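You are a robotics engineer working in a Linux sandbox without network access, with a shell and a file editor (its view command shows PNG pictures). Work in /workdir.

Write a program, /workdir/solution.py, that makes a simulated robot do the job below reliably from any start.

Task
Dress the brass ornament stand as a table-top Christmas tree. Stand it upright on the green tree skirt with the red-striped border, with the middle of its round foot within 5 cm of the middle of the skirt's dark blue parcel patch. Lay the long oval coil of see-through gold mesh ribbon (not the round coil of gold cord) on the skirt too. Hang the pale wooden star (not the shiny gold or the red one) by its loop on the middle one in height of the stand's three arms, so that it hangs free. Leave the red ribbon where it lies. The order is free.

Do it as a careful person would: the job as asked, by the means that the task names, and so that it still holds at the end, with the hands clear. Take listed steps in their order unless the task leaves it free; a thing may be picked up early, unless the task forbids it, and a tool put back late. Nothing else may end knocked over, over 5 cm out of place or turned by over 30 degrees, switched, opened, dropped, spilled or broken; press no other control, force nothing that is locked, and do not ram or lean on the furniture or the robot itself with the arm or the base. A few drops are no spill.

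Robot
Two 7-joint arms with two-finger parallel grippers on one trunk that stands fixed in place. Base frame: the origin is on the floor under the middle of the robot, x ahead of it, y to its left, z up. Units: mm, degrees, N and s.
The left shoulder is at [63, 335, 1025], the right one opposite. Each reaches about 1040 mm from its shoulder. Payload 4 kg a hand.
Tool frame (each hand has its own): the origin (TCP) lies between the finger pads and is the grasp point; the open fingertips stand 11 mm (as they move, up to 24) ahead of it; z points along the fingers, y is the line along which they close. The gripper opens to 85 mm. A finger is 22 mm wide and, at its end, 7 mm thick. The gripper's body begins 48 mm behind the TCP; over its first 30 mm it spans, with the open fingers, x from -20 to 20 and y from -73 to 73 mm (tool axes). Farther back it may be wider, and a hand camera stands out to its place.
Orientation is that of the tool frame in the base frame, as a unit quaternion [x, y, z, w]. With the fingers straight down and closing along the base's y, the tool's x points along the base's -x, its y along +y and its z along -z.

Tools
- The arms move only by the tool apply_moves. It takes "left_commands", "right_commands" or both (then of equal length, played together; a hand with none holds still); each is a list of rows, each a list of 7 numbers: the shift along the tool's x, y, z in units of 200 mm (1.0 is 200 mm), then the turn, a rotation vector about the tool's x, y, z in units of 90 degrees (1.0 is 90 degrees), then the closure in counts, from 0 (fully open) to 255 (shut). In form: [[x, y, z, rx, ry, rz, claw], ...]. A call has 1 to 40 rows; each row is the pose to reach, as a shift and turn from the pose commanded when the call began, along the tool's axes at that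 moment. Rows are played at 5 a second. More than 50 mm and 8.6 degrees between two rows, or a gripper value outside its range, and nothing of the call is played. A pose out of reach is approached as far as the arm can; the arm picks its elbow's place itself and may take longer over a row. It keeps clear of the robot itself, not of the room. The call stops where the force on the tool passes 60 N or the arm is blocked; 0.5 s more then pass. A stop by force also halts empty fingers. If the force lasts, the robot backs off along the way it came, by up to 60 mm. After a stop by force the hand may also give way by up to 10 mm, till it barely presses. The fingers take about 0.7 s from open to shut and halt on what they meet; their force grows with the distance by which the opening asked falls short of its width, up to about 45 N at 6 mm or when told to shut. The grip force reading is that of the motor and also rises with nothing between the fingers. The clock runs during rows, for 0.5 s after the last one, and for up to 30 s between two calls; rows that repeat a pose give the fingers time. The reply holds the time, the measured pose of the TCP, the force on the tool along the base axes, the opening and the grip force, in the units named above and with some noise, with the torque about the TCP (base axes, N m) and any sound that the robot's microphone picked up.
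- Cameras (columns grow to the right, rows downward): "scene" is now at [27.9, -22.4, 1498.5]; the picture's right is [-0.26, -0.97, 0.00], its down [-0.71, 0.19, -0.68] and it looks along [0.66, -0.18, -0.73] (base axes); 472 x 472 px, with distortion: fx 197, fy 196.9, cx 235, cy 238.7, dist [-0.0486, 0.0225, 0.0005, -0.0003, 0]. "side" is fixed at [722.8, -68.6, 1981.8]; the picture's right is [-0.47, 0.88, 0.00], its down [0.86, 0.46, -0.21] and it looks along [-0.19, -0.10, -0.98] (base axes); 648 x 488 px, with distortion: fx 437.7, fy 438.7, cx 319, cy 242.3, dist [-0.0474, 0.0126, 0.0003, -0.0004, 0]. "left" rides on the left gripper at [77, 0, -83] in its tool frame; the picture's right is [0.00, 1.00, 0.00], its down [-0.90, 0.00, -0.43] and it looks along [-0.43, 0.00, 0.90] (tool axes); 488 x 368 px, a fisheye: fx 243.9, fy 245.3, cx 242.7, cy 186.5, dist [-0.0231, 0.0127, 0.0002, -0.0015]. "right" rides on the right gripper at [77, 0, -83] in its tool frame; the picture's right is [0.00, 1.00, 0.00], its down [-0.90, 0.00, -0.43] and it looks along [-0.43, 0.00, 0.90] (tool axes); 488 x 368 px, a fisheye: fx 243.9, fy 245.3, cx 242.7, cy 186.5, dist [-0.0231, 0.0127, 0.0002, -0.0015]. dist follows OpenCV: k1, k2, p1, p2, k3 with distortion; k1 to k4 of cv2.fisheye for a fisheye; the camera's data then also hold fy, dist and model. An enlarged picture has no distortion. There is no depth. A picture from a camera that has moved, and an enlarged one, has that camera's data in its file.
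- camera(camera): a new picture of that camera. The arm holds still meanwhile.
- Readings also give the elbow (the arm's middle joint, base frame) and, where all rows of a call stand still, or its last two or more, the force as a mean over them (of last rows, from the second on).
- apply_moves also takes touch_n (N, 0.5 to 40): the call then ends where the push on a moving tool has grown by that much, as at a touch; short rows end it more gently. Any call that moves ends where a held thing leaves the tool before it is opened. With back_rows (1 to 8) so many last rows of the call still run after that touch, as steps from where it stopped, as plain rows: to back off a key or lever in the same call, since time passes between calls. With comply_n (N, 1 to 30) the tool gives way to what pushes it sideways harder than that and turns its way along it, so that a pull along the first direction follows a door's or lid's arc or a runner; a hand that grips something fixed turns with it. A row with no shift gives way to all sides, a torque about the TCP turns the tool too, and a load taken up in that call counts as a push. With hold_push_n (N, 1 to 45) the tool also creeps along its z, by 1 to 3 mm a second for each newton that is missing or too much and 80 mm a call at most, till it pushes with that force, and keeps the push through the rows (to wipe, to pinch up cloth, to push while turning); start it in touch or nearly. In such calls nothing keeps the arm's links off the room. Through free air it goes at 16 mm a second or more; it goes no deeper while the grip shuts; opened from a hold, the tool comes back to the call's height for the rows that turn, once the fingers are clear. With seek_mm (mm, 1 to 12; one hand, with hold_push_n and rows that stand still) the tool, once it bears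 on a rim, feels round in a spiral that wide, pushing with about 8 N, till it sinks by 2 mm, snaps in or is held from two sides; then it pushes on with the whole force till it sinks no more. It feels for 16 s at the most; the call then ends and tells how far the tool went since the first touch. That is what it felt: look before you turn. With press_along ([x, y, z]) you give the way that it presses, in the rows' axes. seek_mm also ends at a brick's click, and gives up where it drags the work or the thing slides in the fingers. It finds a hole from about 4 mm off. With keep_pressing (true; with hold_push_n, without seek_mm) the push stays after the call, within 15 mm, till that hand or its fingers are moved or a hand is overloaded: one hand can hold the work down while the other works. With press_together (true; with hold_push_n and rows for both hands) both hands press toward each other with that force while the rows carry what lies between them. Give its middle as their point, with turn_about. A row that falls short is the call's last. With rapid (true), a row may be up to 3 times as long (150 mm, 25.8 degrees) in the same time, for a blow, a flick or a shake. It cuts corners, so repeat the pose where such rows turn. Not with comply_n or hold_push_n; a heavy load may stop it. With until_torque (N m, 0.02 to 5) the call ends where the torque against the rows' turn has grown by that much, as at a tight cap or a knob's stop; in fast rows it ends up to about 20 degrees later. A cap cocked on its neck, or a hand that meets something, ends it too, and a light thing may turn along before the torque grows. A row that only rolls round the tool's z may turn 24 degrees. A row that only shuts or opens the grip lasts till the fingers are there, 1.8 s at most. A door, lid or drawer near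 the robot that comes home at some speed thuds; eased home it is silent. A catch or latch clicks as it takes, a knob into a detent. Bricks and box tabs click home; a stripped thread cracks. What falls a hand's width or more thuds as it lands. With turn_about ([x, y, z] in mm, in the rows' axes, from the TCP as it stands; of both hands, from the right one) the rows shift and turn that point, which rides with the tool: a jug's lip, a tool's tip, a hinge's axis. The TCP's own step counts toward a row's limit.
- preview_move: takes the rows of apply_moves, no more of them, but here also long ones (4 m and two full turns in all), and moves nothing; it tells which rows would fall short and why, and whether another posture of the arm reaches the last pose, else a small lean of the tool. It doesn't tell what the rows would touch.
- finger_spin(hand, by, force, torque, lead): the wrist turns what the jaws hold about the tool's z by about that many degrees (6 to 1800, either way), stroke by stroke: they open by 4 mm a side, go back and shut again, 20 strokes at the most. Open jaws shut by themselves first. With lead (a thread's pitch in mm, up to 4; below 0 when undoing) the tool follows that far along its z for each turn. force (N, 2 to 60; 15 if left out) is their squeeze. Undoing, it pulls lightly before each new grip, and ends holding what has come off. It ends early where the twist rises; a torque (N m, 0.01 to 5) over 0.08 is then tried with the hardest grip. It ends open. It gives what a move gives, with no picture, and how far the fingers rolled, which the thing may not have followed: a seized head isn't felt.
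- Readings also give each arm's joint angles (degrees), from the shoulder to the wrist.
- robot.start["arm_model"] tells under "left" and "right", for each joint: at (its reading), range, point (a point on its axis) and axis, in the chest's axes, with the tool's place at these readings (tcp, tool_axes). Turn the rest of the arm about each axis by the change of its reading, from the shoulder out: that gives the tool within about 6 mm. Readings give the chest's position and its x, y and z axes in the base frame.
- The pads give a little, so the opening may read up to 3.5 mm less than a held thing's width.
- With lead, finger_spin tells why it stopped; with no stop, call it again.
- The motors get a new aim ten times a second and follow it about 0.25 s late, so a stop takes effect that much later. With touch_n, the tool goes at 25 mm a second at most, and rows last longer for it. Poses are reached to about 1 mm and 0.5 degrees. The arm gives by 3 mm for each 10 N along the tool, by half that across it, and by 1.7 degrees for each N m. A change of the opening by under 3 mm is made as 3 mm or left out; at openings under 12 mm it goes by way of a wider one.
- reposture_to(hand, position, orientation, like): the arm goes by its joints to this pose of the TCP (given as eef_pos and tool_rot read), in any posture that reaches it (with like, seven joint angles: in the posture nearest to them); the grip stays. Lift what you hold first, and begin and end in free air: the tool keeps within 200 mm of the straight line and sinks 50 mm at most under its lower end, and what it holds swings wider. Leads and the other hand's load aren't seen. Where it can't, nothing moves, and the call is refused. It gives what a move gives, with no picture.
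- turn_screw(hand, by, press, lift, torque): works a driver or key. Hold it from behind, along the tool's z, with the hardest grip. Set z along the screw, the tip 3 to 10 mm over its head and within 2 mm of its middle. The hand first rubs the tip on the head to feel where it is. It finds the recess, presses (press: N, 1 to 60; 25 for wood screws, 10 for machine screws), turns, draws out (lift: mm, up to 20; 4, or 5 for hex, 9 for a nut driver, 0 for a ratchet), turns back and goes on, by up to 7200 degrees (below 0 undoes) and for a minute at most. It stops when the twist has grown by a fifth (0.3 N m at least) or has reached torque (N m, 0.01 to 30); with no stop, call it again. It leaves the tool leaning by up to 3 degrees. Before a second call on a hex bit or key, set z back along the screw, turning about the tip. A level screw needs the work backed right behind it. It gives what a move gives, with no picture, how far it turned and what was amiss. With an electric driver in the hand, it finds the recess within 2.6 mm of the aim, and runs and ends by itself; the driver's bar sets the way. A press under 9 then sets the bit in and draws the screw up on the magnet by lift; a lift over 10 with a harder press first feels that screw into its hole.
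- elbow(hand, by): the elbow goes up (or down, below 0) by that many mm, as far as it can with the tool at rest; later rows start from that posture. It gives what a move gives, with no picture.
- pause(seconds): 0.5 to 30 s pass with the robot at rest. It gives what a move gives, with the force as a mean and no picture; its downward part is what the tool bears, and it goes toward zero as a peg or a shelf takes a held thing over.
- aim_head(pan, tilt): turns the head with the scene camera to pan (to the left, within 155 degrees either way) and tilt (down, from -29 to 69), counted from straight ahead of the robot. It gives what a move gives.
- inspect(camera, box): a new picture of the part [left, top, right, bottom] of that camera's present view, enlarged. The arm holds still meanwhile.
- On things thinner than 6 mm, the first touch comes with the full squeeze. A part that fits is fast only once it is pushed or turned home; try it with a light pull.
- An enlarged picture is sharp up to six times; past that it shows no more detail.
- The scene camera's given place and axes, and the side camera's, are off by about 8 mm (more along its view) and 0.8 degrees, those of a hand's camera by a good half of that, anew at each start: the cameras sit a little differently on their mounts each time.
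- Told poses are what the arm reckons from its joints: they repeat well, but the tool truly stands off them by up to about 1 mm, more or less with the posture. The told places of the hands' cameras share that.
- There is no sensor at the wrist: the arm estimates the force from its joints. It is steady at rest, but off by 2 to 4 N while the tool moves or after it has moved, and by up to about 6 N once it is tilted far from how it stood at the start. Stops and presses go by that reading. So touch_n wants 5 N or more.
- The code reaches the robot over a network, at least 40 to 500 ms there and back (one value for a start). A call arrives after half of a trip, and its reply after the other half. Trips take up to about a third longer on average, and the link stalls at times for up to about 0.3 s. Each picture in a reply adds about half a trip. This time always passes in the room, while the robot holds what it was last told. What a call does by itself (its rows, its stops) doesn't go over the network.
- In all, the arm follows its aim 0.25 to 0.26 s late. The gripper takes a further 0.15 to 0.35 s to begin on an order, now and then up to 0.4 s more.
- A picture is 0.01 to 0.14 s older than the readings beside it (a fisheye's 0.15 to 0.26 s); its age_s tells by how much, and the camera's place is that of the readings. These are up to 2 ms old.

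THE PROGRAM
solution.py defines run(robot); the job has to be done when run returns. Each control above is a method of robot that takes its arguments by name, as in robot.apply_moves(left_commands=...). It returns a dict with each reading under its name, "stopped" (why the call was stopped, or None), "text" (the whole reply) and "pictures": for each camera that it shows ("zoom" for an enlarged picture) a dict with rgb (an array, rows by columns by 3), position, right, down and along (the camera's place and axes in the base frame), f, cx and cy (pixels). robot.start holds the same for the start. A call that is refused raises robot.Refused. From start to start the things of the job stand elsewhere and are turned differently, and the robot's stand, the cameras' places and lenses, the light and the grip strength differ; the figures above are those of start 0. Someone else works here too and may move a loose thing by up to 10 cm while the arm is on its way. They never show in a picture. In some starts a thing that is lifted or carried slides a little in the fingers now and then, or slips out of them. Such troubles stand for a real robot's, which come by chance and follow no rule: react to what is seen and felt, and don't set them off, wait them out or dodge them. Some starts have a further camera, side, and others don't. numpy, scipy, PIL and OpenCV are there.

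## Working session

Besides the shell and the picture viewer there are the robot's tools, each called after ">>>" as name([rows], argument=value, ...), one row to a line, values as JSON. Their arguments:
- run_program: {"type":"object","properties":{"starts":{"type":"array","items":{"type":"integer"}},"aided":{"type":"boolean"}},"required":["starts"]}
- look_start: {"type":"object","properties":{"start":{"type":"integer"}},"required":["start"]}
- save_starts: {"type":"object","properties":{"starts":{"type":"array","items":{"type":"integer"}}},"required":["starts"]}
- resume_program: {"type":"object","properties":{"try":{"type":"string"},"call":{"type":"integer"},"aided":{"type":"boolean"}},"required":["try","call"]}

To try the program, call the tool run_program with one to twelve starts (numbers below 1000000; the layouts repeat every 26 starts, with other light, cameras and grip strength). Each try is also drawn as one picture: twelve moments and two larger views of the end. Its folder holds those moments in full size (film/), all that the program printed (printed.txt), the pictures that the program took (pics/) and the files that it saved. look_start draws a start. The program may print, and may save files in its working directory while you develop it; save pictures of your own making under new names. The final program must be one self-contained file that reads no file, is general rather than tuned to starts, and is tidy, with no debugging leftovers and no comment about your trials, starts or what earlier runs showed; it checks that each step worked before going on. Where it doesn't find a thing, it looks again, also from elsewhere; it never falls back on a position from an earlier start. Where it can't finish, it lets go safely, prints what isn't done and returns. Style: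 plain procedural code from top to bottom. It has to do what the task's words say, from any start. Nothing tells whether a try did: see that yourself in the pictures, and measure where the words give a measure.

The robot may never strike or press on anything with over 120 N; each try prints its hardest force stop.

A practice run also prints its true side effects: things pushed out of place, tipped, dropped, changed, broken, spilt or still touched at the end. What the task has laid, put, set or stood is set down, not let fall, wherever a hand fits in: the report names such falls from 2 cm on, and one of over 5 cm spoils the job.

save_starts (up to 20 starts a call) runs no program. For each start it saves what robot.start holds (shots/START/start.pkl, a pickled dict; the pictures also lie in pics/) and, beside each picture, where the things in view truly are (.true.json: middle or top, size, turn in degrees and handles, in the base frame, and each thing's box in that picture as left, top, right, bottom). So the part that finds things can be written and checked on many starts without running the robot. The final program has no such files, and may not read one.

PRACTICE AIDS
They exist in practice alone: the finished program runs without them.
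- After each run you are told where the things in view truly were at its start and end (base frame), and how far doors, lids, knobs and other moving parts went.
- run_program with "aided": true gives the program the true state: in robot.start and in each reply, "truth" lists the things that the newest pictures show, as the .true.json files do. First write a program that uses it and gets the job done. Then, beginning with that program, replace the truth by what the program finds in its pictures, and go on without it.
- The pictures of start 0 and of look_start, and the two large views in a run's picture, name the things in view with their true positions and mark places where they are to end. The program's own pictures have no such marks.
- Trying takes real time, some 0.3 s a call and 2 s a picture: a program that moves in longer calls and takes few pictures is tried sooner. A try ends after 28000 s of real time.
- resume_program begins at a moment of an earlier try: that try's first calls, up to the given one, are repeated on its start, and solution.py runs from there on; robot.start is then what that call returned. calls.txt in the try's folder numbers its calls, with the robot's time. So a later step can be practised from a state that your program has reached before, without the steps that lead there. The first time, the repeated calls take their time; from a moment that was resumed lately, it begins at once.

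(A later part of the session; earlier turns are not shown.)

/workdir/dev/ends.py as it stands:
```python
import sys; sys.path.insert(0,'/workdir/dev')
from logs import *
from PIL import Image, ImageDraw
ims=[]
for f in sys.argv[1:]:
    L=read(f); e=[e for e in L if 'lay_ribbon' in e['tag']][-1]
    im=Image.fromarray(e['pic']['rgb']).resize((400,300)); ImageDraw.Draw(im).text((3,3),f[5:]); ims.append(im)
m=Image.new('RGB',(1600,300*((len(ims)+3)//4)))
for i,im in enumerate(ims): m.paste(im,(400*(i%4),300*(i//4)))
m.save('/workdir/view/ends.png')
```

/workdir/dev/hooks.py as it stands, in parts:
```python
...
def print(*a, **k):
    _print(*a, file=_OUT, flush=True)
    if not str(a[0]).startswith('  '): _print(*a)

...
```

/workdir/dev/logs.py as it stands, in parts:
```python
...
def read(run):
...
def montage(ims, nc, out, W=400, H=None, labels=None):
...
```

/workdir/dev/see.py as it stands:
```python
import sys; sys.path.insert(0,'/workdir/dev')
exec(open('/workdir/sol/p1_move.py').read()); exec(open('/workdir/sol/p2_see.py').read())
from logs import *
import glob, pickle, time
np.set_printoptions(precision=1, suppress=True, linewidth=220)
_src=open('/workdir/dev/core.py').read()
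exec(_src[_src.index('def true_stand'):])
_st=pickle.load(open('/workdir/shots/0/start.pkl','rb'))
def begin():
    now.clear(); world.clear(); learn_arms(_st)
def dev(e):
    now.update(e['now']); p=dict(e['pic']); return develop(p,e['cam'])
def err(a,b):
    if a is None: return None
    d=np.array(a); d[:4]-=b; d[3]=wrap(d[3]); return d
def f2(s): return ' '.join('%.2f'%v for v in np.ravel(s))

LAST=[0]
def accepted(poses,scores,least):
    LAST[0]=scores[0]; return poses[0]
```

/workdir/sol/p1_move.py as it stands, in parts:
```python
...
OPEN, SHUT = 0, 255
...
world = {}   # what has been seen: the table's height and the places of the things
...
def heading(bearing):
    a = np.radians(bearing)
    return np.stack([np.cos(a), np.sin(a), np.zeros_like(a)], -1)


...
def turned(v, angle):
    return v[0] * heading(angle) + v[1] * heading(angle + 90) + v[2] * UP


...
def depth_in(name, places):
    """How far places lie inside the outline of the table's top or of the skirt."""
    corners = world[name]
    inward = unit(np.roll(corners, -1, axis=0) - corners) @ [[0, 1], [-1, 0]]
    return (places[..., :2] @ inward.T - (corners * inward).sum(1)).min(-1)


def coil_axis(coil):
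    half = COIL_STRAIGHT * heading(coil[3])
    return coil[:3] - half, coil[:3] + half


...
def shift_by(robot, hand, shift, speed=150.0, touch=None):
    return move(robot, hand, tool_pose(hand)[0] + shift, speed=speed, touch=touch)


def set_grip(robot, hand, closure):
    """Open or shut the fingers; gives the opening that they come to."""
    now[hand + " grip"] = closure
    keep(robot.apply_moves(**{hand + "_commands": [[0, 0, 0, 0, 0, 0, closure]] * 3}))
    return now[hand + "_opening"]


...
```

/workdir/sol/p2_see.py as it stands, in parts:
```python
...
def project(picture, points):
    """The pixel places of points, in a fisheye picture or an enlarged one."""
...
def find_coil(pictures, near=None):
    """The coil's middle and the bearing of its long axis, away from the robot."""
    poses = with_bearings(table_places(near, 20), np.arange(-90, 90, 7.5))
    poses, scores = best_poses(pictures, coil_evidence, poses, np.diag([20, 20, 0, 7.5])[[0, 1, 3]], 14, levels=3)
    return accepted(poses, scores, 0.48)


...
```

>>> run_program(starts=[130,131,132,133,134,135,136,137,138,139,140,141])

```text
start 130: the program ran to its end; ended at 365 s after 211 calls; force stops 0; side effects: none; picture: runs/033_start130/film.png
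truly, at the start (base frame, mm): brass ornament stand middle [489.0, -442.0, 952.0], turned -144.0 degrees; tree skirt middle [726.0, 66.0, 766.0], its own corners [[579.0, -86.0, 771.0], [580.0, -85.0, 776.0], [579.0, -86.0, 762.0], [579.0, -86.0, 767.0]], 26% lying open; gold wired mesh ribbon middle [708.0, 382.0, 792.0], its own corners [[569.0, 375.0, 760.0], [569.0, 375.0, 823.0], [731.0, 442.0, 823.0], [731.0, 442.0, 760.0]], 14% lying open; wooden star ornament middle [430.0, -103.0, 764.0], turned -180.0 degrees; middle arm of the stand top [537.0, -485.0, 1022.0], turned 62.0 degrees
truly, at the end (base frame, mm): brass ornament stand middle [720.0, 148.0, 962.0], turned 143.0 degrees; tree skirt middle [726.0, 66.0, 766.0], its own corners [[579.0, -86.0, 771.0], [580.0, -85.0, 776.0], [579.0, -86.0, 762.0], [579.0, -86.0, 767.0]], 26% lying open; gold wired mesh ribbon middle [577.0, 89.0, 805.0], its own corners [[644.0, -34.0, 771.0], [644.0, -35.0, 834.0], [509.0, 75.0, 841.0], [505.0, 74.0, 778.0]], 16% lying open; wooden star ornament middle [692.0, 92.0, 978.0], turned -13.0 degrees; middle arm of the stand top [691.0, 90.0, 1032.0], turned -12.0 degrees; gold cord garland middle [514.0, 648.0, 765.0]; red ribbon middle [646.0, 481.0, 762.0], its own corners [[875.0, 512.0, 767.0], [875.0, 449.0, 767.0], [413.0, 450.0, 762.0], [413.0, 512.0, 762.0]], 38% lying open
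truly, parts that move: right back drawer slides from 0 (shut) to 320 (open) mm: 0 at the start, 0 to 0 on the way, 0 at the end; middle back drawer slides from 0 (shut) to 320 (open) mm: 0 at the start, 0 to 0 on the way, 0 at the end
cpu 44 s

start 131: the program ran to its end; ended at 362 s after 209 calls; force stops 0; side effects: none; picture: runs/033_start131/film.png
truly, at the start (base frame, mm): brass ornament stand middle [462.0, -524.0, 952.0], turned -170.0 degrees; tree skirt middle [726.0, -35.0, 766.0], its own corners [[579.0, -186.0, 771.0], [580.0, -186.0, 776.0], [579.0, -186.0, 762.0], [579.0, -186.0, 767.0]], 26% lying open; gold wired mesh ribbon middle [708.0, 281.0, 792.0], its own corners [[570.0, 275.0, 760.0], [570.0, 275.0, 823.0], [731.0, 342.0, 823.0], [731.0, 342.0, 760.0]], 14% lying open; wooden star ornament middle [430.0, -203.0, 764.0], turned 180.0 degrees; middle arm of the stand top [485.0, -584.0, 1022.0], turned 35.0 degrees
truly, at the end (base frame, mm): brass ornament stand middle [722.0, 45.0, 962.0], turned 142.0 degrees; tree skirt middle [726.0, -35.0, 766.0], its own corners [[579.0, -186.0, 771.0], [580.0, -186.0, 776.0], [579.0, -186.0, 762.0], [579.0, -186.0, 767.0]], 26% lying open; gold wired mesh ribbon middle [562.0, 11.0, 806.0], its own corners [[621.0, -119.0, 771.0], [623.0, -118.0, 834.0], [483.0, 5.0, 841.0], [484.0, 6.0, 778.0]], 15% lying open; wooden star ornament middle [694.0, -11.0, 978.0], turned -13.0 degrees; middle arm of the stand top [693.0, -13.0, 1032.0], turned -13.0 degrees; gold cord garland middle [514.0, 547.0, 765.0]; red ribbon middle [646.0, 381.0, 762.0], its own corners [[875.0, 412.0, 767.0], [875.0, 349.0, 767.0], [413.0, 349.0, 762.0], [413.0, 412.0, 762.0]], 38%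 lying open; pine cone ornament middle [425.0, 730.0, 810.0], turned -90.0 degrees; pine cone ornament middle [500.0, 730.0, 810.0], turned -90.0 degrees; banded green bauble middle [718.0, 475.0, 798.0], turned -135.0 degrees; silver bell ornament middle [575.0, 730.0, 806.0], turned -90.0 degrees; matte green bauble middle [718.0, 546.0, 798.0], turned -135.0 degrees
truly, parts that move: right back drawer slides from 0 (shut) to 320 (open) mm: 0 at the start, 0 to 0 on the way, 0 at the end; middle back drawer slides from 0 (shut) to 320 (open) mm: 0 at the start, 0 to 0 on the way, 0 at the end
cpu 45 s

start 132: the program ran to its end; ended at 430 s after 211 calls; force stops 0; side effects: none; picture: runs/033_start132/film.png
truly, at the start (base frame, mm): brass ornament stand middle [541.0, -463.0, 952.0], turned -89.0 degrees; tree skirt middle [776.0, -35.0, 766.0], its own corners [[629.0, -186.0, 771.0], [630.0, -186.0, 776.0], [629.0, -186.0, 762.0], [629.0, -186.0, 767.0]], 26% lying open; gold wired mesh ribbon middle [758.0, 281.0, 792.0], its own corners [[620.0, 275.0, 760.0], [620.0, 275.0, 823.0], [781.0, 342.0, 823.0], [781.0, 342.0, 760.0]], 14% lying open; wooden star ornament middle [480.0, -203.0, 764.0], turned 180.0 degrees; middle arm of the stand top [604.0, -450.0, 1022.0], turned 116.0 degrees
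truly, at the end (base frame, mm): brass ornament stand middle [773.0, 44.0, 962.0], turned 139.0 degrees; tree skirt middle [776.0, -35.0, 766.0], its own corners [[629.0, -186.0, 771.0], [630.0, -186.0, 776.0], [629.0, -186.0, 762.0], [629.0, -186.0, 767.0]], 26% lying open; gold wired mesh ribbon middle [612.0, 18.0, 807.0], its own corners [[645.0, -119.0, 775.0], [652.0, -117.0, 837.0], [541.0, 29.0, 840.0], [543.0, 31.0, 777.0]], 14% lying open; wooden star ornament middle [741.0, -9.0, 978.0], turned -17.0 degrees; middle arm of the stand top [740.0, -12.0, 1032.0], turned -16.0 degrees; gold cord garland middle [564.0, 547.0, 765.0]; red ribbon middle [696.0, 381.0, 762.0], its own corners [[925.0, 412.0, 767.0], [925.0, 349.0, 767.0], [463.0, 349.0, 762.0], [463.0, 412.0, 762.0]], 38% lying open
truly, parts that move: right back drawer slides from 0 (shut) to 320 (open) mm: 0 at the start, 0 to 0 on the way, 0 at the end; middle back drawer slides from 0 (shut) to 320 (open) mm: 0 at the start, 0 to 0 on the way, 0 at the end
cpu 42 s

start 133: the program ran to its end; ended at 306 s after 167 calls; force stops 0; side effects: none; picture: runs/033_start133/film.png
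truly, at the start (base frame, mm): brass ornament stand middle [580.0, -359.0, 952.0], turned 32.0 degrees; tree skirt middle [676.0, 66.0, 766.0], its own corners [[529.0, -86.0, 771.0], [530.0, -85.0, 776.0], [529.0, -86.0, 762.0], [529.0, -86.0, 767.0]], 26% lying open; gold wired mesh ribbon middle [658.0, 382.0, 792.0], its own corners [[519.0, 375.0, 760.0], [519.0, 375.0, 823.0], [681.0, 442.0, 823.0], [681.0, 442.0, 760.0]], 14% lying open; wooden star ornament middle [380.0, -103.0, 764.0], turned -180.0 degrees; middle arm of the stand top [536.0, -312.0, 1022.0], turned -123.0 degrees
truly, at the end (base frame, mm): brass ornament stand middle [667.0, 147.0, 962.0], turned 145.0 degrees; tree skirt middle [676.0, 66.0, 766.0], its own corners [[529.0, -86.0, 771.0], [530.0, -85.0, 776.0], [529.0, -86.0, 762.0], [529.0, -86.0, 767.0]], 26% lying open; gold wired mesh ribbon middle [508.0, 111.0, 806.0], its own corners [[565.0, -18.0, 772.0], [568.0, -17.0, 835.0], [428.0, 105.0, 841.0], [428.0, 105.0, 778.0]], 15% lying open; wooden star ornament middle [640.0, 87.0, 978.0], turned -9.0 degrees; middle arm of the stand top [641.0, 88.0, 1032.0], turned -10.0 degrees; gold cord garland middle [464.0, 648.0, 765.0]; red ribbon middle [596.0, 481.0, 762.0], its own corners [[825.0, 513.0, 767.0], [825.0, 450.0, 767.0], [363.0, 450.0, 762.0], [363.0, 512.0, 762.0]], 38% lying open; pine cone ornament middle [375.0, 830.0, 810.0], turned -90.0 degrees; pine cone ornament middle [450.0, 830.0, 810.0], turned -90.0 degrees; banded green bauble middle [668.0, 575.0, 798.0], turned -135.0 degrees; silver bell ornament middle [525.0, 830.0, 806.0], turned -90.0 degrees; matte green bauble middle [668.0, 646.0, 798.0], turned -135.0 degrees
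truly, parts that move: right back drawer slides from 0 (shut) to 320 (open) mm: 0 at the start, 0 to 0 on the way, 0 at the end; middle back drawer slides from 0 (shut) to 320 (open) mm: 0 at the start, 0 to 0 on the way, 0 at the end
cpu 38 s

start 134: the program ran to its end; ended at 344 s after 201 calls; force stops 0; side effects: none; picture: runs/033_start134/film.png
truly, at the start (base frame, mm): brass ornament stand middle [660.0, -540.0, 952.0], turned -23.0 degrees; tree skirt middle [776.0, 15.0, 766.0], its own corners [[629.0, -136.0, 771.0], [630.0, -136.0, 776.0], [629.0, -136.0, 762.0], [629.0, -136.0, 767.0]], 26% lying open; gold wired mesh ribbon middle [758.0, 331.0, 792.0], its own corners [[620.0, 325.0, 760.0], [620.0, 325.0, 823.0], [781.0, 392.0, 823.0], [781.0, 392.0, 760.0]], 14% lying open; wooden star ornament middle [480.0, -153.0, 764.0], turned 180.0 degrees; middle arm of the stand top [674.0, -477.0, 1022.0], turned -178.0 degrees
truly, at the end (base frame, mm): brass ornament stand middle [772.0, 102.0, 962.0], turned 141.0 degrees; tree skirt middle [776.0, 15.0, 766.0], its own corners [[629.0, -136.0, 771.0], [630.0, -136.0, 776.0], [629.0, -136.0, 762.0], [629.0, -136.0, 767.0]], 26% lying open; gold wired mesh ribbon middle [614.0, 61.0, 806.0], its own corners [[666.0, -68.0, 772.0], [669.0, -67.0, 835.0], [536.0, 55.0, 841.0], [537.0, 56.0, 778.0]], 15% lying open; wooden star ornament middle [741.0, 45.0, 978.0], turned -15.0 degrees; middle arm of the stand top [741.0, 46.0, 1032.0], turned -14.0 degrees; gold cord garland middle [564.0, 597.0, 765.0]; red ribbon middle [696.0, 431.0, 762.0], its own corners [[925.0, 462.0, 767.0], [925.0, 399.0, 767.0], [463.0, 399.0, 762.0], [463.0, 462.0, 762.0]], 38%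 lying open
truly, parts that move: right back drawer slides from 0 (shut) to 320 (open) mm: 0 at the start, 0 to 0 on the way, 0 at the end; middle back drawer slides from 0 (shut) to 320 (open) mm: 0 at the start, 0 to 0 on the way, 0 at the end
cpu 43 s

start 135: the program ran to its end; ended at 309 s after 167 calls; force stops 0; side effects: none; picture: runs/033_start135/film.png
truly, at the start (base frame, mm): brass ornament stand middle [617.0, -277.0, 952.0], turned 88.0 degrees; tree skirt middle [726.0, 65.0, 766.0], its own corners [[579.0, -86.0, 771.0], [580.0, -86.0, 776.0], [579.0, -86.0, 762.0], [579.0, -86.0, 767.0]], 26% lying open; gold wired mesh ribbon middle [708.0, 381.0, 792.0], its own corners [[570.0, 375.0, 760.0], [570.0, 375.0, 823.0], [731.0, 442.0, 823.0], [731.0, 442.0, 760.0]], 14% lying open; wooden star ornament middle [430.0, -103.0, 764.0], turned 180.0 degrees; middle arm of the stand top [554.0, -287.0, 1022.0], turned -67.0 degrees
truly, at the end (base frame, mm): brass ornament stand middle [719.0, 146.0, 962.0], turned 142.0 degrees; tree skirt middle [726.0, 65.0, 766.0], its own corners [[579.0, -86.0, 771.0], [580.0, -86.0, 776.0], [579.0, -86.0, 762.0], [579.0, -86.0, 767.0]], 26% lying open; gold wired mesh ribbon middle [569.0, 91.0, 806.0], its own corners [[642.0, -31.0, 771.0], [642.0, -31.0, 834.0], [496.0, 76.0, 841.0], [491.0, 76.0, 778.0]], 16% lying open; wooden star ornament middle [690.0, 89.0, 978.0], turned -14.0 degrees; middle arm of the stand top [690.0, 89.0, 1032.0], turned -13.0 degrees; gold cord garland middle [514.0, 647.0, 765.0]; red ribbon middle [646.0, 481.0, 762.0], its own corners [[875.0, 512.0, 767.0], [875.0, 449.0, 767.0], [413.0, 449.0, 762.0], [413.0, 512.0, 762.0]], 38%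 lying open
truly, parts that move: right back drawer slides from 0 (shut) to 320 (open) mm: 0 at the start, 0 to 0 on the way, 0 at the end; middle back drawer slides from 0 (shut) to 320 (open) mm: 0 at the start, 0 to 0 on the way, 0 at the end
cpu 38 s

start 136: the program ran to its end; ended at 368 s after 177 calls; force stops 0; side effects: none; picture: runs/033_start136/film.png
truly, at the start (base frame, mm): brass ornament stand middle [527.0, -433.0, 952.0], turned 60.0 degrees; tree skirt middle [776.0, 65.0, 766.0], its own corners [[629.0, -86.0, 771.0], [630.0, -86.0, 776.0], [629.0, -86.0, 762.0], [629.0, -86.0, 767.0]], 26% lying open; gold wired mesh ribbon middle [758.0, 381.0, 792.0], its own corners [[620.0, 375.0, 760.0], [620.0, 375.0, 823.0], [781.0, 442.0, 823.0], [781.0, 442.0, 760.0]], 14% lying open; wooden star ornament middle [480.0, -103.0, 764.0], turned 180.0 degrees; middle arm of the stand top [466.0, -412.0, 1022.0], turned -95.0 degrees
truly, at the end (base frame, mm): brass ornament stand middle [773.0, 154.0, 962.0], turned 141.0 degrees; tree skirt middle [776.0, 65.0, 766.0], its own corners [[629.0, -86.0, 771.0], [630.0, -86.0, 776.0], [629.0, -86.0, 762.0], [629.0, -86.0, 767.0]], 26% lying open; gold wired mesh ribbon middle [613.0, 106.0, 806.0], its own corners [[649.0, -27.0, 775.0], [655.0, -26.0, 838.0], [548.0, 102.0, 841.0], [552.0, 104.0, 778.0]], 14% lying open; wooden star ornament middle [743.0, 100.0, 978.0], turned -14.0 degrees; middle arm of the stand top [742.0, 97.0, 1032.0], turned -14.0 degrees; gold cord garland middle [564.0, 647.0, 765.0]; red ribbon middle [696.0, 481.0, 762.0], its own corners [[925.0, 512.0, 767.0], [925.0, 449.0, 767.0], [463.0, 449.0, 762.0], [463.0, 512.0, 762.0]],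 38% lying open
truly, parts that move: right back drawer slides from 0 (shut) to 320 (open) mm: 0 at the start, 0 to 0 on the way, 0 at the end; middle back drawer slides from 0 (shut) to 320 (open) mm: 0 at the start, 0 to 0 on the way, 0 at the end
cpu 39 s

start 137: the program ran to its end; ended at 317 s after 168 calls; force stops 0; side effects: none; picture: runs/033_start137/film.png
truly, at the start (base frame, mm): brass ornament stand middle [660.0, -374.0, 952.0], turned -6.0 degrees; tree skirt middle [726.0, 65.0, 766.0], its own corners [[579.0, -86.0, 771.0], [580.0, -86.0, 776.0], [579.0, -86.0, 762.0], [579.0, -86.0, 767.0]], 26% lying open; gold wired mesh ribbon middle [708.0, 381.0, 792.0], its own corners [[570.0, 375.0, 760.0], [570.0, 375.0, 823.0], [731.0, 442.0, 823.0], [731.0, 442.0, 760.0]], 14% lying open; wooden star ornament middle [430.0, -103.0, 764.0], turned 180.0 degrees; middle arm of the stand top [655.0, -309.0, 1022.0], turned -161.0 degrees
truly, at the end (base frame, mm): brass ornament stand middle [719.0, 147.0, 962.0], turned 133.0 degrees; tree skirt middle [726.0, 65.0, 766.0], its own corners [[579.0, -86.0, 771.0], [580.0, -86.0, 776.0], [579.0, -86.0, 762.0], [579.0, -86.0, 767.0]], 26% lying open; gold wired mesh ribbon middle [566.0, 110.0, 806.0], its own corners [[624.0, -19.0, 771.0], [625.0, -19.0, 834.0], [488.0, 104.0, 841.0], [489.0, 105.0, 778.0]], 15% lying open; wooden star ornament middle [681.0, 97.0, 978.0], turned -25.0 degrees; middle arm of the stand top [680.0, 95.0, 1032.0], turned -22.0 degrees; gold cord garland middle [514.0, 647.0, 765.0]; red ribbon middle [646.0, 481.0, 762.0], its own corners [[875.0, 512.0, 767.0], [875.0, 449.0, 767.0], [413.0, 449.0, 762.0], [413.0, 512.0, 762.0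]], 38% lying open
truly, parts that move: right back drawer slides from 0 (shut) to 320 (open) mm: 0 at the start, 0 to 0 on the way, 0 at the end; middle back drawer slides from 0 (shut) to 320 (open) mm: 0 at the start, 0 to 0 on the way, 0 at the end
cpu 39 s

start 138: the program ran to its end; ended at 461 s after 236 calls; force stops 0; side effects: none; picture: runs/033_start138/film.png
truly, at the start (base frame, mm): brass ornament stand middle [619.0, -361.0, 952.0], turned -66.0 degrees; tree skirt middle [726.0, 65.0, 766.0], its own corners [[579.0, -86.0, 771.0], [580.0, -86.0, 776.0], [579.0, -86.0, 762.0], [579.0, -86.0, 767.0]], 26% lying open; gold wired mesh ribbon middle [708.0, 381.0, 792.0], its own corners [[570.0, 375.0, 760.0], [570.0, 375.0, 823.0], [731.0, 442.0, 823.0], [731.0, 442.0, 760.0]], 14% lying open; wooden star ornament middle [430.0, -103.0, 764.0], turned 180.0 degrees; middle arm of the stand top [671.0, -324.0, 1022.0], turned 139.0 degrees
truly, at the end (base frame, mm): brass ornament stand middle [721.0, 148.0, 962.0], turned 143.0 degrees; tree skirt middle [726.0, 65.0, 766.0], its own corners [[579.0, -86.0, 771.0], [580.0, -86.0, 776.0], [579.0, -86.0, 762.0], [579.0, -86.0, 767.0]], 26% lying open; gold wired mesh ribbon middle [576.0, 86.0, 806.0], its own corners [[646.0, -37.0, 771.0], [646.0, -37.0, 834.0], [503.0, 73.0, 841.0], [498.0, 72.0, 778.0]], 16% lying open; wooden star ornament middle [693.0, 91.0, 978.0], turned -13.0 degrees; middle arm of the stand top [693.0, 90.0, 1032.0], turned -12.0 degrees; gold cord garland middle [514.0, 647.0, 765.0]; red ribbon middle [646.0, 481.0, 762.0], its own corners [[875.0, 512.0, 767.0], [875.0, 449.0, 767.0], [413.0, 449.0, 762.0], [413.0, 512.0, 762.0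]], 38% lying open
truly, parts that move: right back drawer slides from 0 (shut) to 320 (open) mm: 0 at the start, 0 to 0 on the way, 0 at the end; middle back drawer slides from 0 (shut) to 320 (open) mm: 0 at the start, 0 to 0 on the way, 0 at the end
cpu 48 s

start 139: the program ran to its end; ended at 415 s after 219 calls; force stops 0; side effects: none; picture: runs/033_start139/film.png
truly, at the start (base frame, mm): brass ornament stand middle [542.0, -571.0, 952.0], turned -138.0 degrees; tree skirt middle [676.0, -35.0, 766.0], its own corners [[529.0, -186.0, 771.0], [530.0, -186.0, 776.0], [529.0, -186.0, 762.0], [529.0, -186.0, 767.0]], 26% lying open; gold wired mesh ribbon middle [658.0, 281.0, 792.0], its own corners [[520.0, 275.0, 760.0], [520.0, 275.0, 823.0], [681.0, 342.0, 823.0], [681.0, 342.0, 760.0]], 14% lying open; wooden star ornament middle [380.0, -203.0, 764.0], turned 180.0 degrees; middle arm of the stand top [593.0, -610.0, 1022.0], turned 67.0 degrees
truly, at the end (base frame, mm): brass ornament stand middle [672.0, 48.0, 962.0], turned 146.0 degrees; tree skirt middle [676.0, -35.0, 766.0], its own corners [[529.0, -186.0, 771.0], [530.0, -186.0, 776.0], [529.0, -186.0, 762.0], [529.0, -186.0, 767.0]], 26% lying open; gold wired mesh ribbon middle [506.0, 14.0, 806.0], its own corners [[545.0, -119.0, 775.0], [553.0, -117.0, 837.0], [433.0, 11.0, 841.0], [435.0, 12.0, 778.0]], 15% lying open; wooden star ornament middle [647.0, -8.0, 978.0], turned -9.0 degrees; middle arm of the stand top [646.0, -11.0, 1032.0], turned -9.0 degrees; gold cord garland middle [464.0, 547.0, 765.0]; red ribbon middle [596.0, 381.0, 762.0], its own corners [[825.0, 412.0, 767.0], [825.0, 349.0, 767.0], [363.0, 349.0, 762.0], [363.0,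 412.0, 762.0]], 38% lying open
truly, parts that move: right back drawer slides from 0 (shut) to 320 (open) mm: 0 at the start, 0 to 0 on the way, 0 at the end; middle back drawer slides from 0 (shut) to 320 (open) mm: 0 at the start, 0 to 0 on the way, 0 at the end
cpu 45 s

start 140: the program ran to its end; ended at 431 s after 214 calls; force stops 0; side effects: none; picture: runs/033_start140/film.png
truly, at the start (base frame, mm): brass ornament stand middle [648.0, -441.0, 952.0], turned -120.0 degrees; tree skirt middle [726.0, 15.0, 766.0], its own corners [[579.0, -136.0, 771.0], [580.0, -136.0, 776.0], [579.0, -136.0, 762.0], [579.0, -136.0, 767.0]], 26% lying open; gold wired mesh ribbon middle [708.0, 331.0, 792.0], its own corners [[570.0, 325.0, 760.0], [570.0, 325.0, 823.0], [731.0, 392.0, 823.0], [731.0, 392.0, 760.0]], 14% lying open; wooden star ornament middle [430.0, -153.0, 764.0], turned 180.0 degrees; middle arm of the stand top [709.0, -463.0, 1022.0], turned 85.0 degrees
truly, at the end (base frame, mm): brass ornament stand middle [725.0, 103.0, 962.0], turned 143.0 degrees; tree skirt middle [726.0, 15.0, 766.0], its own corners [[579.0, -136.0, 771.0], [580.0, -136.0, 776.0], [579.0, -136.0, 762.0], [579.0, -136.0, 767.0]], 26% lying open; gold wired mesh ribbon middle [568.0, 42.0, 806.0], its own corners [[616.0, -88.0, 774.0], [622.0, -86.0, 837.0], [503.0, 33.0, 841.0], [504.0, 35.0, 778.0]], 15% lying open; wooden star ornament middle [697.0, 45.0, 978.0], turned -13.0 degrees; middle arm of the stand top [697.0, 45.0, 1032.0], turned -12.0 degrees; gold cord garland middle [514.0, 597.0, 765.0]; red ribbon middle [646.0, 431.0, 762.0], its own corners [[875.0, 462.0, 767.0], [875.0, 399.0, 767.0], [413.0, 399.0, 762.0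], [413.0, 462.0, 762.0]], 38% lying open
truly, parts that move: right back drawer slides from 0 (shut) to 320 (open) mm: 0 at the start, 0 to 0 on the way, 0 at the end; middle back drawer slides from 0 (shut) to 320 (open) mm: 0 at the start, 0 to 0 on the way, 0 at the end
cpu 48 s

start 141: the program ran to its end; ended at 347 s after 186 calls; force stops 0; side effects: none; picture: runs/033_start141/film.png
truly, at the start (base frame, mm): brass ornament stand middle [511.0, -528.0, 952.0], turned -155.0 degrees; tree skirt middle [776.0, -35.0, 766.0], its own corners [[629.0, -186.0, 771.0], [630.0, -186.0, 776.0], [629.0, -186.0, 762.0], [629.0, -186.0, 767.0]], 26% lying open; gold wired mesh ribbon middle [758.0, 281.0, 792.0], its own corners [[620.0, 275.0, 760.0], [620.0, 275.0, 823.0], [781.0, 342.0, 823.0], [781.0, 342.0, 760.0]], 14% lying open; wooden star ornament middle [480.0, -203.0, 764.0], turned 180.0 degrees; middle arm of the stand top [548.0, -581.0, 1022.0], turned 50.0 degrees
truly, at the end (base frame, mm): brass ornament stand middle [771.0, 51.0, 962.0], turned 148.0 degrees; tree skirt middle [776.0, -35.0, 766.0], its own corners [[629.0, -186.0, 771.0], [630.0, -186.0, 776.0], [629.0, -186.0, 762.0], [629.0, -186.0, 767.0]], 26% lying open; gold wired mesh ribbon middle [608.0, 22.0, 806.0], its own corners [[657.0, -110.0, 772.0], [660.0, -109.0, 835.0], [530.0, 24.0, 841.0], [531.0, 25.0, 778.0]], 15% lying open; wooden star ornament middle [748.0, -8.0, 978.0], turned -6.0 degrees; middle arm of the stand top [748.0, -9.0, 1032.0], turned -7.0 degrees; gold cord garland middle [564.0, 547.0, 765.0]; red ribbon middle [696.0, 381.0, 762.0], its own corners [[925.0, 412.0, 767.0], [925.0, 349.0, 767.0], [463.0, 349.0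, 762.0], [463.0, 412.0, 762.0]], 38% lying open
truly, parts that move: right back drawer slides from 0 (shut) to 320 (open) mm: 0 at the start, 0 to 0 on the way, 0 at the end; middle back drawer slides from 0 (shut) to 320 (open) mm: 0 at the start, 0 to 0 on the way, 0 at the end
cpu 38 s
```

```bash
cd /workdir && python3 dev/rep.py runs/033_* | cut -c1-260; python3 dev/ends.py runs/033_*
```

```text
== 033_start130 rib 1 stand 2 pick 1 thread 1 put 0 rej 0 stand 0.60 coil 0.73 star 1.15 post 0.69 held_stand 0.39 held_loop 0.40 arms 0.59 hung_star 0.63 check 0.66
== 033_start131 rib 1 stand 2 pick 1 thread 1 put 0 rej 0 stand 0.67 coil 0.59 star 1.11 post 0.80 held_stand 0.41 held_loop 0.43 arms 0.56 hung_star 0.62 check 0.54
== 033_start132 rib 1 stand 2 pick 1 thread 1 put 0 rej 0 stand 0.54 coil 0.62 star 0.97 post 0.53 held_stand 0.55 held_loop 0.41 arms 0.52 hung_star 0.45 check 0.61
== 033_start133 rib 1 stand 1 pick 1 thread 1 put 0 rej 0 stand 0.62 coil 0.66 star 1.02 post 0.75 held_stand 0.48 held_loop 0.48 arms 0.56 hung_star 0.56 check 0.69
== 033_start134 rib 1 stand 2 pick 1 thread 1 put 0 rej 0 stand 0.63 coil 0.52 star 1.18 post 0.69 held_stand 0.30 held_loop 0.39 arms 0.57 hung_star 0.58 check 0.53
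== 033_start135 rib 1 stand 1 pick 1 thread 1 put 0 rej 0 stand 0.67 coil 0.68 star 1.10 post 0.79 held_stand 0.45 held_loop 0.40 arms 0.55 hung_star 0.59 check 0.65
== 033_start136 rib 1 stand 1 pick 1 thread 1 put 0 rej 0 stand 0.50 coil 0.64 star 0.91 post 0.56 held_stand 0.62 held_loop 0.30 arms 0.48 hung_star 0.53 check 0.62
== 033_start137 rib 1 stand 1 pick 1 thread 1 put 0 rej 0 stand 0.67 coil 0.66 star 1.09 post 0.66 held_stand 0.50 held_loop 0.47 arms 0.51 hung_star 0.50 check 0.67
    STOP 141 apply_ [801, 342, 803] [-0.8, -0.5, -0.9] stopped in row 1 (left hand): the held thing left the tool; the commanded pose is now the measured one 
== 033_start138 rib 1 stand 3 pick 1 thread 1 put 0 rej 0 stand 0.67 coil 0.70 star 1.15 post 0.67 held_stand 0.42 held_loop 0.46 arms 0.54 hung_star 0.65 check 0.61
== 033_start139 rib 1 stand 2 pick 1 thread 1 put 0 rej 0 stand 0.48 coil 0.73 star 1.10 post 0.57 held_stand 0.48 held_loop 0.47 arms 0.54 hung_star 0.69 check 0.67
== 033_start140 rib 2 stand 2 pick 1 thread 1 put 0 rej 0 stand 0.63 coil 0.61 star 1.07 post 0.61 held_stand 0.51 held_loop 0.43 arms 0.57 hung_star 0.53 check 0.68
== 033_start141 rib 1 stand 1 pick 1 thread 1 put 0 rej 0 stand 0.64 coil 0.60 star 1.16 post 0.71 held_stand 0.47 held_loop 0.35 arms 0.55 hung_star 0.61 check 0.61
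```

View /workdir/view/ends.png

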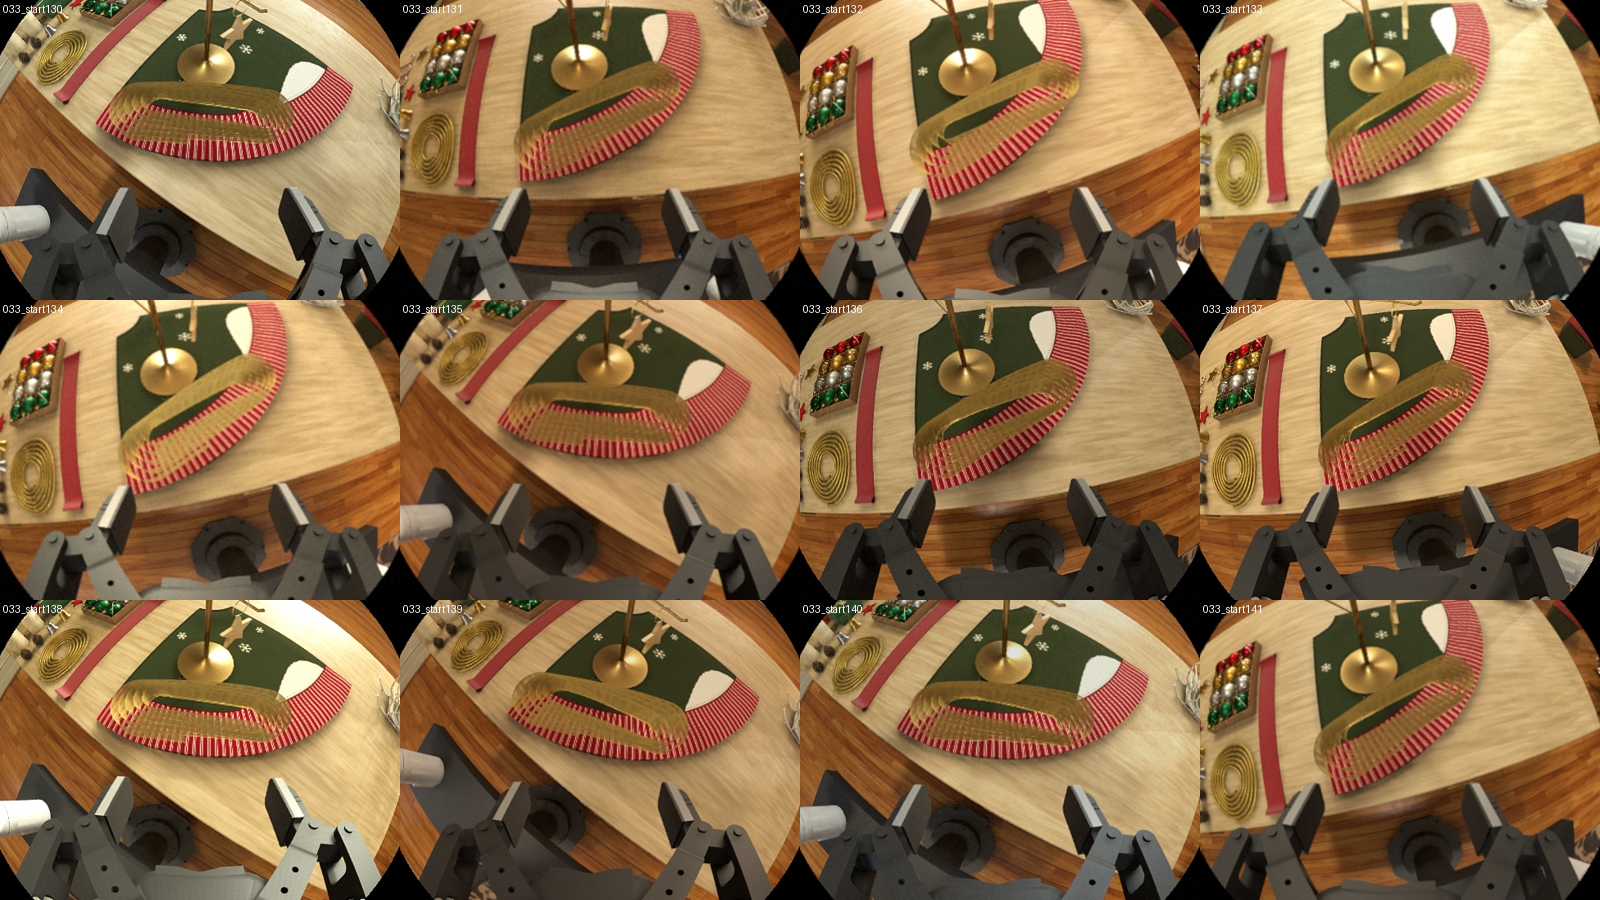

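```bash
cd /workdir && awk '/> carry_ribbon/{f=1} f' runs/033_start137/trace.txt | head -22 | cut -c1-230; echo; awk '/> lay_ribbon/{f=1} f' runs/033_start140/trace.txt | head -50 | cut -c1-200 | grep -v repost
```

```text
  > carry_ribbon {'wary': True}
   #134 t226 repost l p[747, 656, 1143] q[-51, 43, -11, 63, 112, -56, -53] F[1.5, -4.8, -1.5] o85.2/0  
   #135 t229 repost l p[822, 721, 1270] q[-41, 39, -9, 62, 85, -24, -40] F[1.6, -3.9, -1.6] o85.2/0  
   #136 t231 repost l p[805, 748, 1296] q[-32, 35, -8, 60, 57, 10, -25] F[0.7, -5.1, -3.6] o85.2/0  
   #137 t234 repost l p[750, 667, 1223] q[-22, 30, -7, 59, 36, 42, -16] F[1.8, -1.3, -1.3] o85.2/0  
   #138 t236 repost l p[801, 341, 893] q[-4, 53, -8, 55, 8, 52, -5] F[0.2, -0.1, 0.6] o85.2/0  
    @ coil check 0.67
   #140 t241 apply_ l p[801, 342, 802] q[-4, 59, -7, 60, 9, 42, -5] F[-0.7, -0.5, -1.2] o85.2/0  
   #141 t243 apply_ l p[801, 342, 803] q[-4, 59, -7, 60, 9, 42, -5] F[-0.8, -0.5, -0.9] o2.7/37 stopped in row 1 (left hand): the held thing left the tool; the commanded pose is now the measured one 
   #142 t248 apply_ l p[801, 341, 962] q[-4, 51, -8, 47, 7, 63, -3] F[-1.3, -0.8, -0.2] o2.7/40  
   #143 t254 apply_ l p[569, 206, 942] q[35, 46, 28, 64, -4, 87, -126] F[-0.9, 1.8, 0.0] o2.7/40  
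   #144 t258 apply_ l p[567, 206, 812] q[34, 54, 26, 72, -6, 70, -128] F[-1.5, -0.3, 0.5] o2.7/40  
   #145 t260 apply_ l p[567, 206, 813] q[34, 54, 26, 72, -6, 70, -128] F[-1.0, 0.0, -0.1] o58.5/0  
   #146 t263 apply_ l p[567, 206, 903] q[34, 48, 27, 67, -4, 81, -127] F[-2.4, 1.2, -0.6] o58.5/0  
   #147 t264 apply_ l p[567, 206, 903] q[34, 48, 27, 67, -4, 81, -127] F[-2.2, 1.2, -0.7] o85.2/0  
  < carry_ribbon None t264
  > locate left coil 
   #148 t268 repost l p[501, 165, 1016] q[33, 19, 8, 90, 9, 65, -86] F[-0.7, -1.5, -0.3] o85.2/0  
   #149 t271 repost l p[397, 128, 1110] q[32, -9, -12, 113, 23, 49, -45] F[1.7, -1.5, 0.3] o85.2/0  
    @ find_coil [571.2 107.9 772.5 -67.5] 0.67 ok err 
  < locate True t271
  < lay_ribbon True t271

  > lay_ribbon 
  > locate left coil 
    @ find_coil [714.1 330.  757.2   0.9] 0.69 ok err 
  < locate True t287
  > carry_ribbon {'wary': True}
    @ coil check 0.68
   #168 t301 apply_ l p[814, 290, 798] q[6, 61, 6, 56, -6, 44, -2] F[-0.4, 2.2, -0.2] o85.2/0  
   #169 t304 apply_ l p[815, 290, 798] q[6, 61, 6, 56, -6, 44, -2] F[-0.4, 2.0, -0.1] o2.9/23  
   #170 t308 apply_ l p[815, 289, 958] q[6, 53, 7, 42, -5, 66, -3] F[0.6, 0.6, -2.8] o2.9/23  
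   #171 t314 apply_ l p[572, 157, 936] q[42, 52, 41, 58, -15, 91, -124] F[0.5, 3.0, 0.5] o2.9/23  
   #172 t319 apply_ l p[571, 156, 808] q[43, 60, 38, 66, -19, 76, -125] F[-0.7, 0.4, 2.2] o2.9/23  
   #173 t321 apply_ l p[571, 156, 807] q[43, 60, 38, 66, -19, 76, -125] F[-1.0, -0.4, 0.3] o58.4/0  
   #174 t324 apply_ l p[572, 156, 898] q[42, 54, 40, 61, -16, 86, -125] F[-1.6, 0.2, -1.0] o58.4/0  
   #175 t326 apply_ l p[572, 156, 898] q[42, 54, 40, 61, -16, 87, -125] F[-1.6, 0.3, -0.9] o85.2/0  
  < carry_ribbon None t326
  > locate left coil 
    @ find_coil [566.   42.4 767.2 -75.9] 0.61 ok err 
  < locate True t332
  > carry_ribbon {'wary': np.False_}
   #181 t345 apply_ l p[582, 149, 807] q[34, 54, 17, 70, -2, 67, -126] F[0.0, 1.1, 0.1] o85.2/0  
   #182 t347 apply_ l p[582, 149, 808] q[34, 54, 17, 70, -2, 66, -125] F[-1.0, 2.3, 1.3] o2.9/23  
   #183 t352 apply_ l p[582, 149, 967] q[34, 44, 19, 58, 0, 88, -123] F[-0.3, 1.0, -1.2] o2.9/23  
   #184 t354 apply_ l p[571, 140, 937] q[34, 47, 21, 59, -6, 88, -137] F[-0.4, 0.7, 0.1] o2.9/22  
   #185 t358 apply_ l p[571, 139, 807] q[35, 55, 21, 68, -8, 71, -138] F[-0.4, -0.1, 1.3] o2.9/23  
   #186 t361 apply_ l p[571, 139, 807] q[35, 55, 21, 68, -8, 71, -138] F[-0.6, -0.1, 1.1] o58.8/0  
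   #187 t363 apply_ l p[571, 139, 897] q[34, 49, 20, 63, -5, 82, -138] F[-0.7, 1.0, -1.7] o58.8/0  
   #188 t365 apply_ l p[571, 139, 897] q[34, 49, 20, 63, -5, 82, -138] F[-0.6, 1.0, -1.8] o84.8/0  
  < carry_ribbon None t365
  > locate left coil 
    @ find_coil [569.7  48.8 767.2 -63.8] 0.65 ok err 
  < locate True t371
  < lay_ribbon True t371
  > place_stand True 
  > locate right stand 
    @ find_stand [711.1 110.5 772.9 257.8] 0.64 ok err 
```

```bash
cd /workdir && cat > dev/x10.py <<'E'
exec(open('/workdir/dev/see.py').read()); exec(open('/workdir/sol/p3_job.py').read())
T={130:(577,89,726,66),131:(562,11,726,-35),132:(612,18,776,-35),133:(508,111,676,66),134:(614,61,776,15),135:(569,91,726,65),136:(613,106,776,65),137:(566,110,726,65),138:(576,86,726,65),139:(506,14,676,-35),141:(608,22,776,-35)}
ims=[]
for s,t in T.items():
    L=read('runs/033_start%d'%s); begin(); k=max(i for i,e in enumerate(L) if 'carry_ribbon' in e['tag'])
    e=L[k+1]; world.update(e['world']); bed=world['coil'].copy(); sk=np.array(t[2:])
    P=dev(e); c=find_coil([P],bed)
    true=np.r_[t[:2],bed[2],bed[3]]; d=turned(true[:3]-bed[:3],-bed[3])
    print(s,'bed',bed[:2]-sk,'b %.0f'%bed[3],'margins plan',depth_in('skirt',np.array(coil_axis(bed)))-59,'true',depth_in('skirt',np.array(coil_axis(true)))-59,'off along/left',d[:2],'seen b %.0f'%(c[3]%180),'skirt ymax %.0f'%(world['skirt'][:,1].max()-sk[1]))
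    # rectified view at skirt level
    xs=np.arange(250,-330,-1.); ys=np.arange(330,-330,-1.)
    G=np.stack(np.meshgrid(xs,ys,indexing='ij'),-1)+sk; G=np.concatenate([G,np.full(G.shape[:2]+(1,),float(world['patch'][2]))],-1)
    ims.append(cv2.remap(P['rgb'],np.float32(project(P,G)),None,cv2.INTER_CUBIC))
montage(ims[:6],3,'hov',W=530)
E
python3 dev/x10.py
```

```text
130 bed [-145.6   13.3] b 120 margins plan [21.1 20.4] true [25.5 19. ] off along/left [10.1 -2. ] seen b 123 skirt ymax 242
131 bed [-158.4   36.6] b 115 margins plan [ 9.4 14.6] true [12.1  5.2] off along/left [10.9  1.1] seen b 113 skirt ymax 246
132 bed [-158.    42.4] b 105 margins plan [-5.6  0.2] true [ -3.  -10.2] off along/left [11.8  3.1] seen b 102 skirt ymax 247
133 bed [-165.6   34.7] b 115 margins plan [10.3 11.5] true [15.5  1.2] off along/left [10.3 -2.2] seen b 115 skirt ymax 241
134 bed [-155.1   37.5] b 115 margins plan [13.1 14.6] true [14.2  6.2] off along/left [10.6  2.7] seen b 114 skirt ymax 247
135 bed [-150.4   16.5] b 120 margins plan [18.8 16.6] true [20.9 12. ] off along/left [11.6  0.9] seen b 121 skirt ymax 244
136 bed [-149.3   33.5] b 115 margins plan [14.4 16.6] true [10.1  9.1] off along/left [12.6  9.2] seen b 110 skirt ymax 245
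137 bed [-154.8   32.9] b 115 margins plan [12.8 16.1] true [17.6  4. ] off along/left [13.1 -0.4] seen b 112 skirt ymax 244
138 bed [-144.4   11.8] b 120 margins plan [17.2 17.3] true [19.8 13.7] off along/left [10.8  0.3] seen b 120 skirt ymax 242
139 bed [-160.2   41.9] b 115 margins plan [11.5 12.7] true [9.5 5.7] off along/left [10.6  5.9] seen b 115 skirt ymax 249
141 bed [-163.1   47.7] b 110 margins plan [1.6 1.3] true [ 4.8 -8. ] off along/left [10.4  1.4] seen b 110 skirt ymax 249
```

View /workdir/runs/033_start132/film.png

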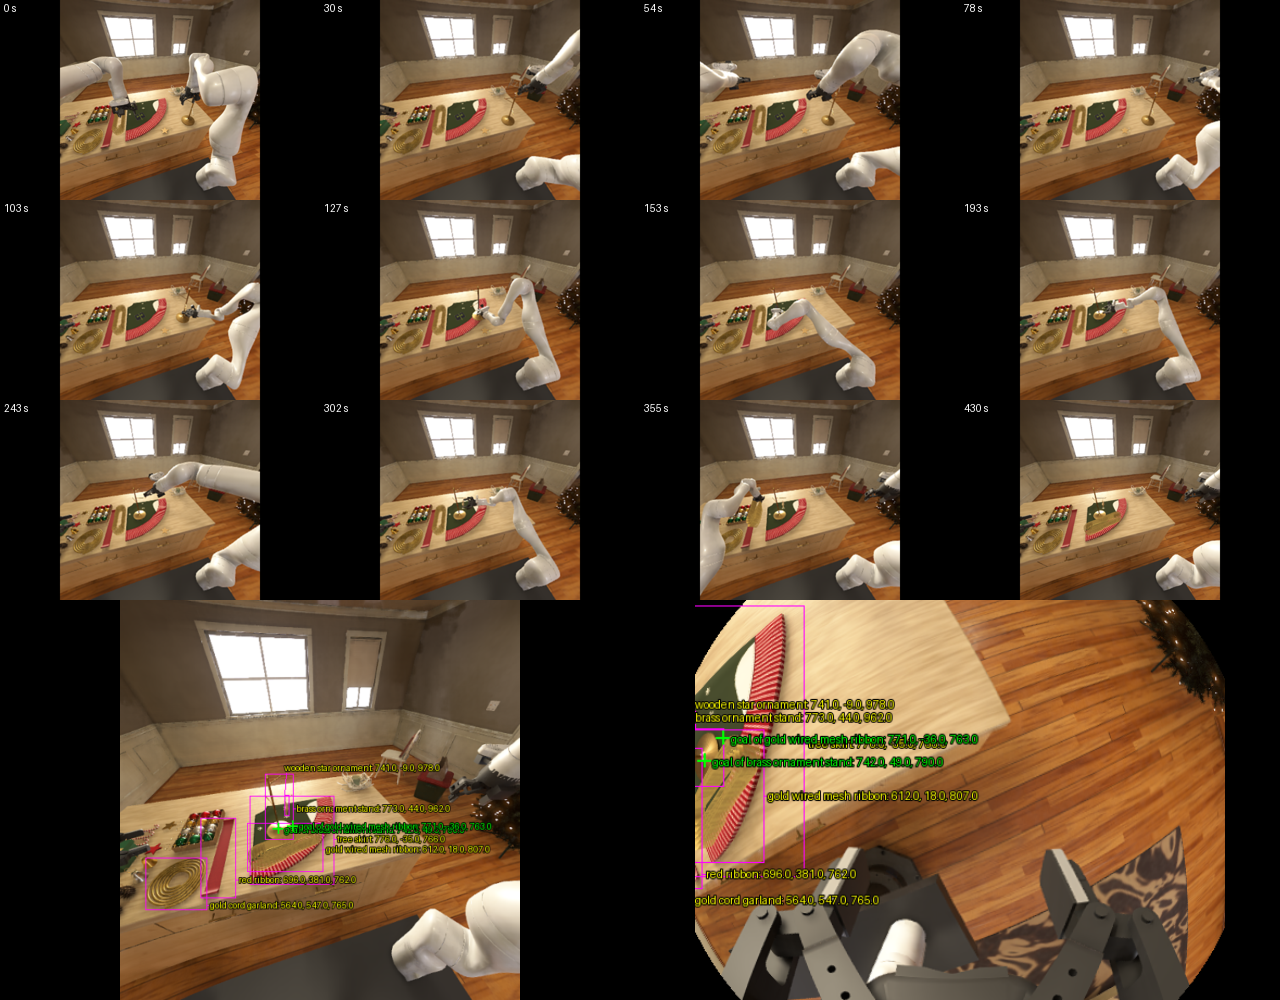

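```bash
cd /workdir && mkdir -p sol_v16 && cp sol/*.py sol_v16/ && cat > dev/drop.py <<'E'

# ---- practice only: open the fingers once in front of the arm, to exercise the recovery
_sight_loop = sight_loop
_N = [0]
def sight_loop(robot, near):
    _N[0] += 1
    if _N[0] == 2:
        k = int(abs(robot.start['left_joint angles'][0]) * 10) % 3
        shift_by(robot, 'right', -(0, 6, 10)[k] * heading(world['stand'][3]) + (0, 25, -25)[k] * heading(world['stand'][3] + 90) * 0)
        set_grip(robot, 'right', OPEN); set_grip(robot, 'right', OPEN); set_grip(robot, 'right', SHUT)
        print('  !! dropped')
    return _sight_loop(robot, near)
E
cat sol/p1_move.py sol/p2_see.py sol/p3_job.py dev/hooks.py dev/hooks2.py dev/drop.py > solution.py
```

```text
(no output)
```

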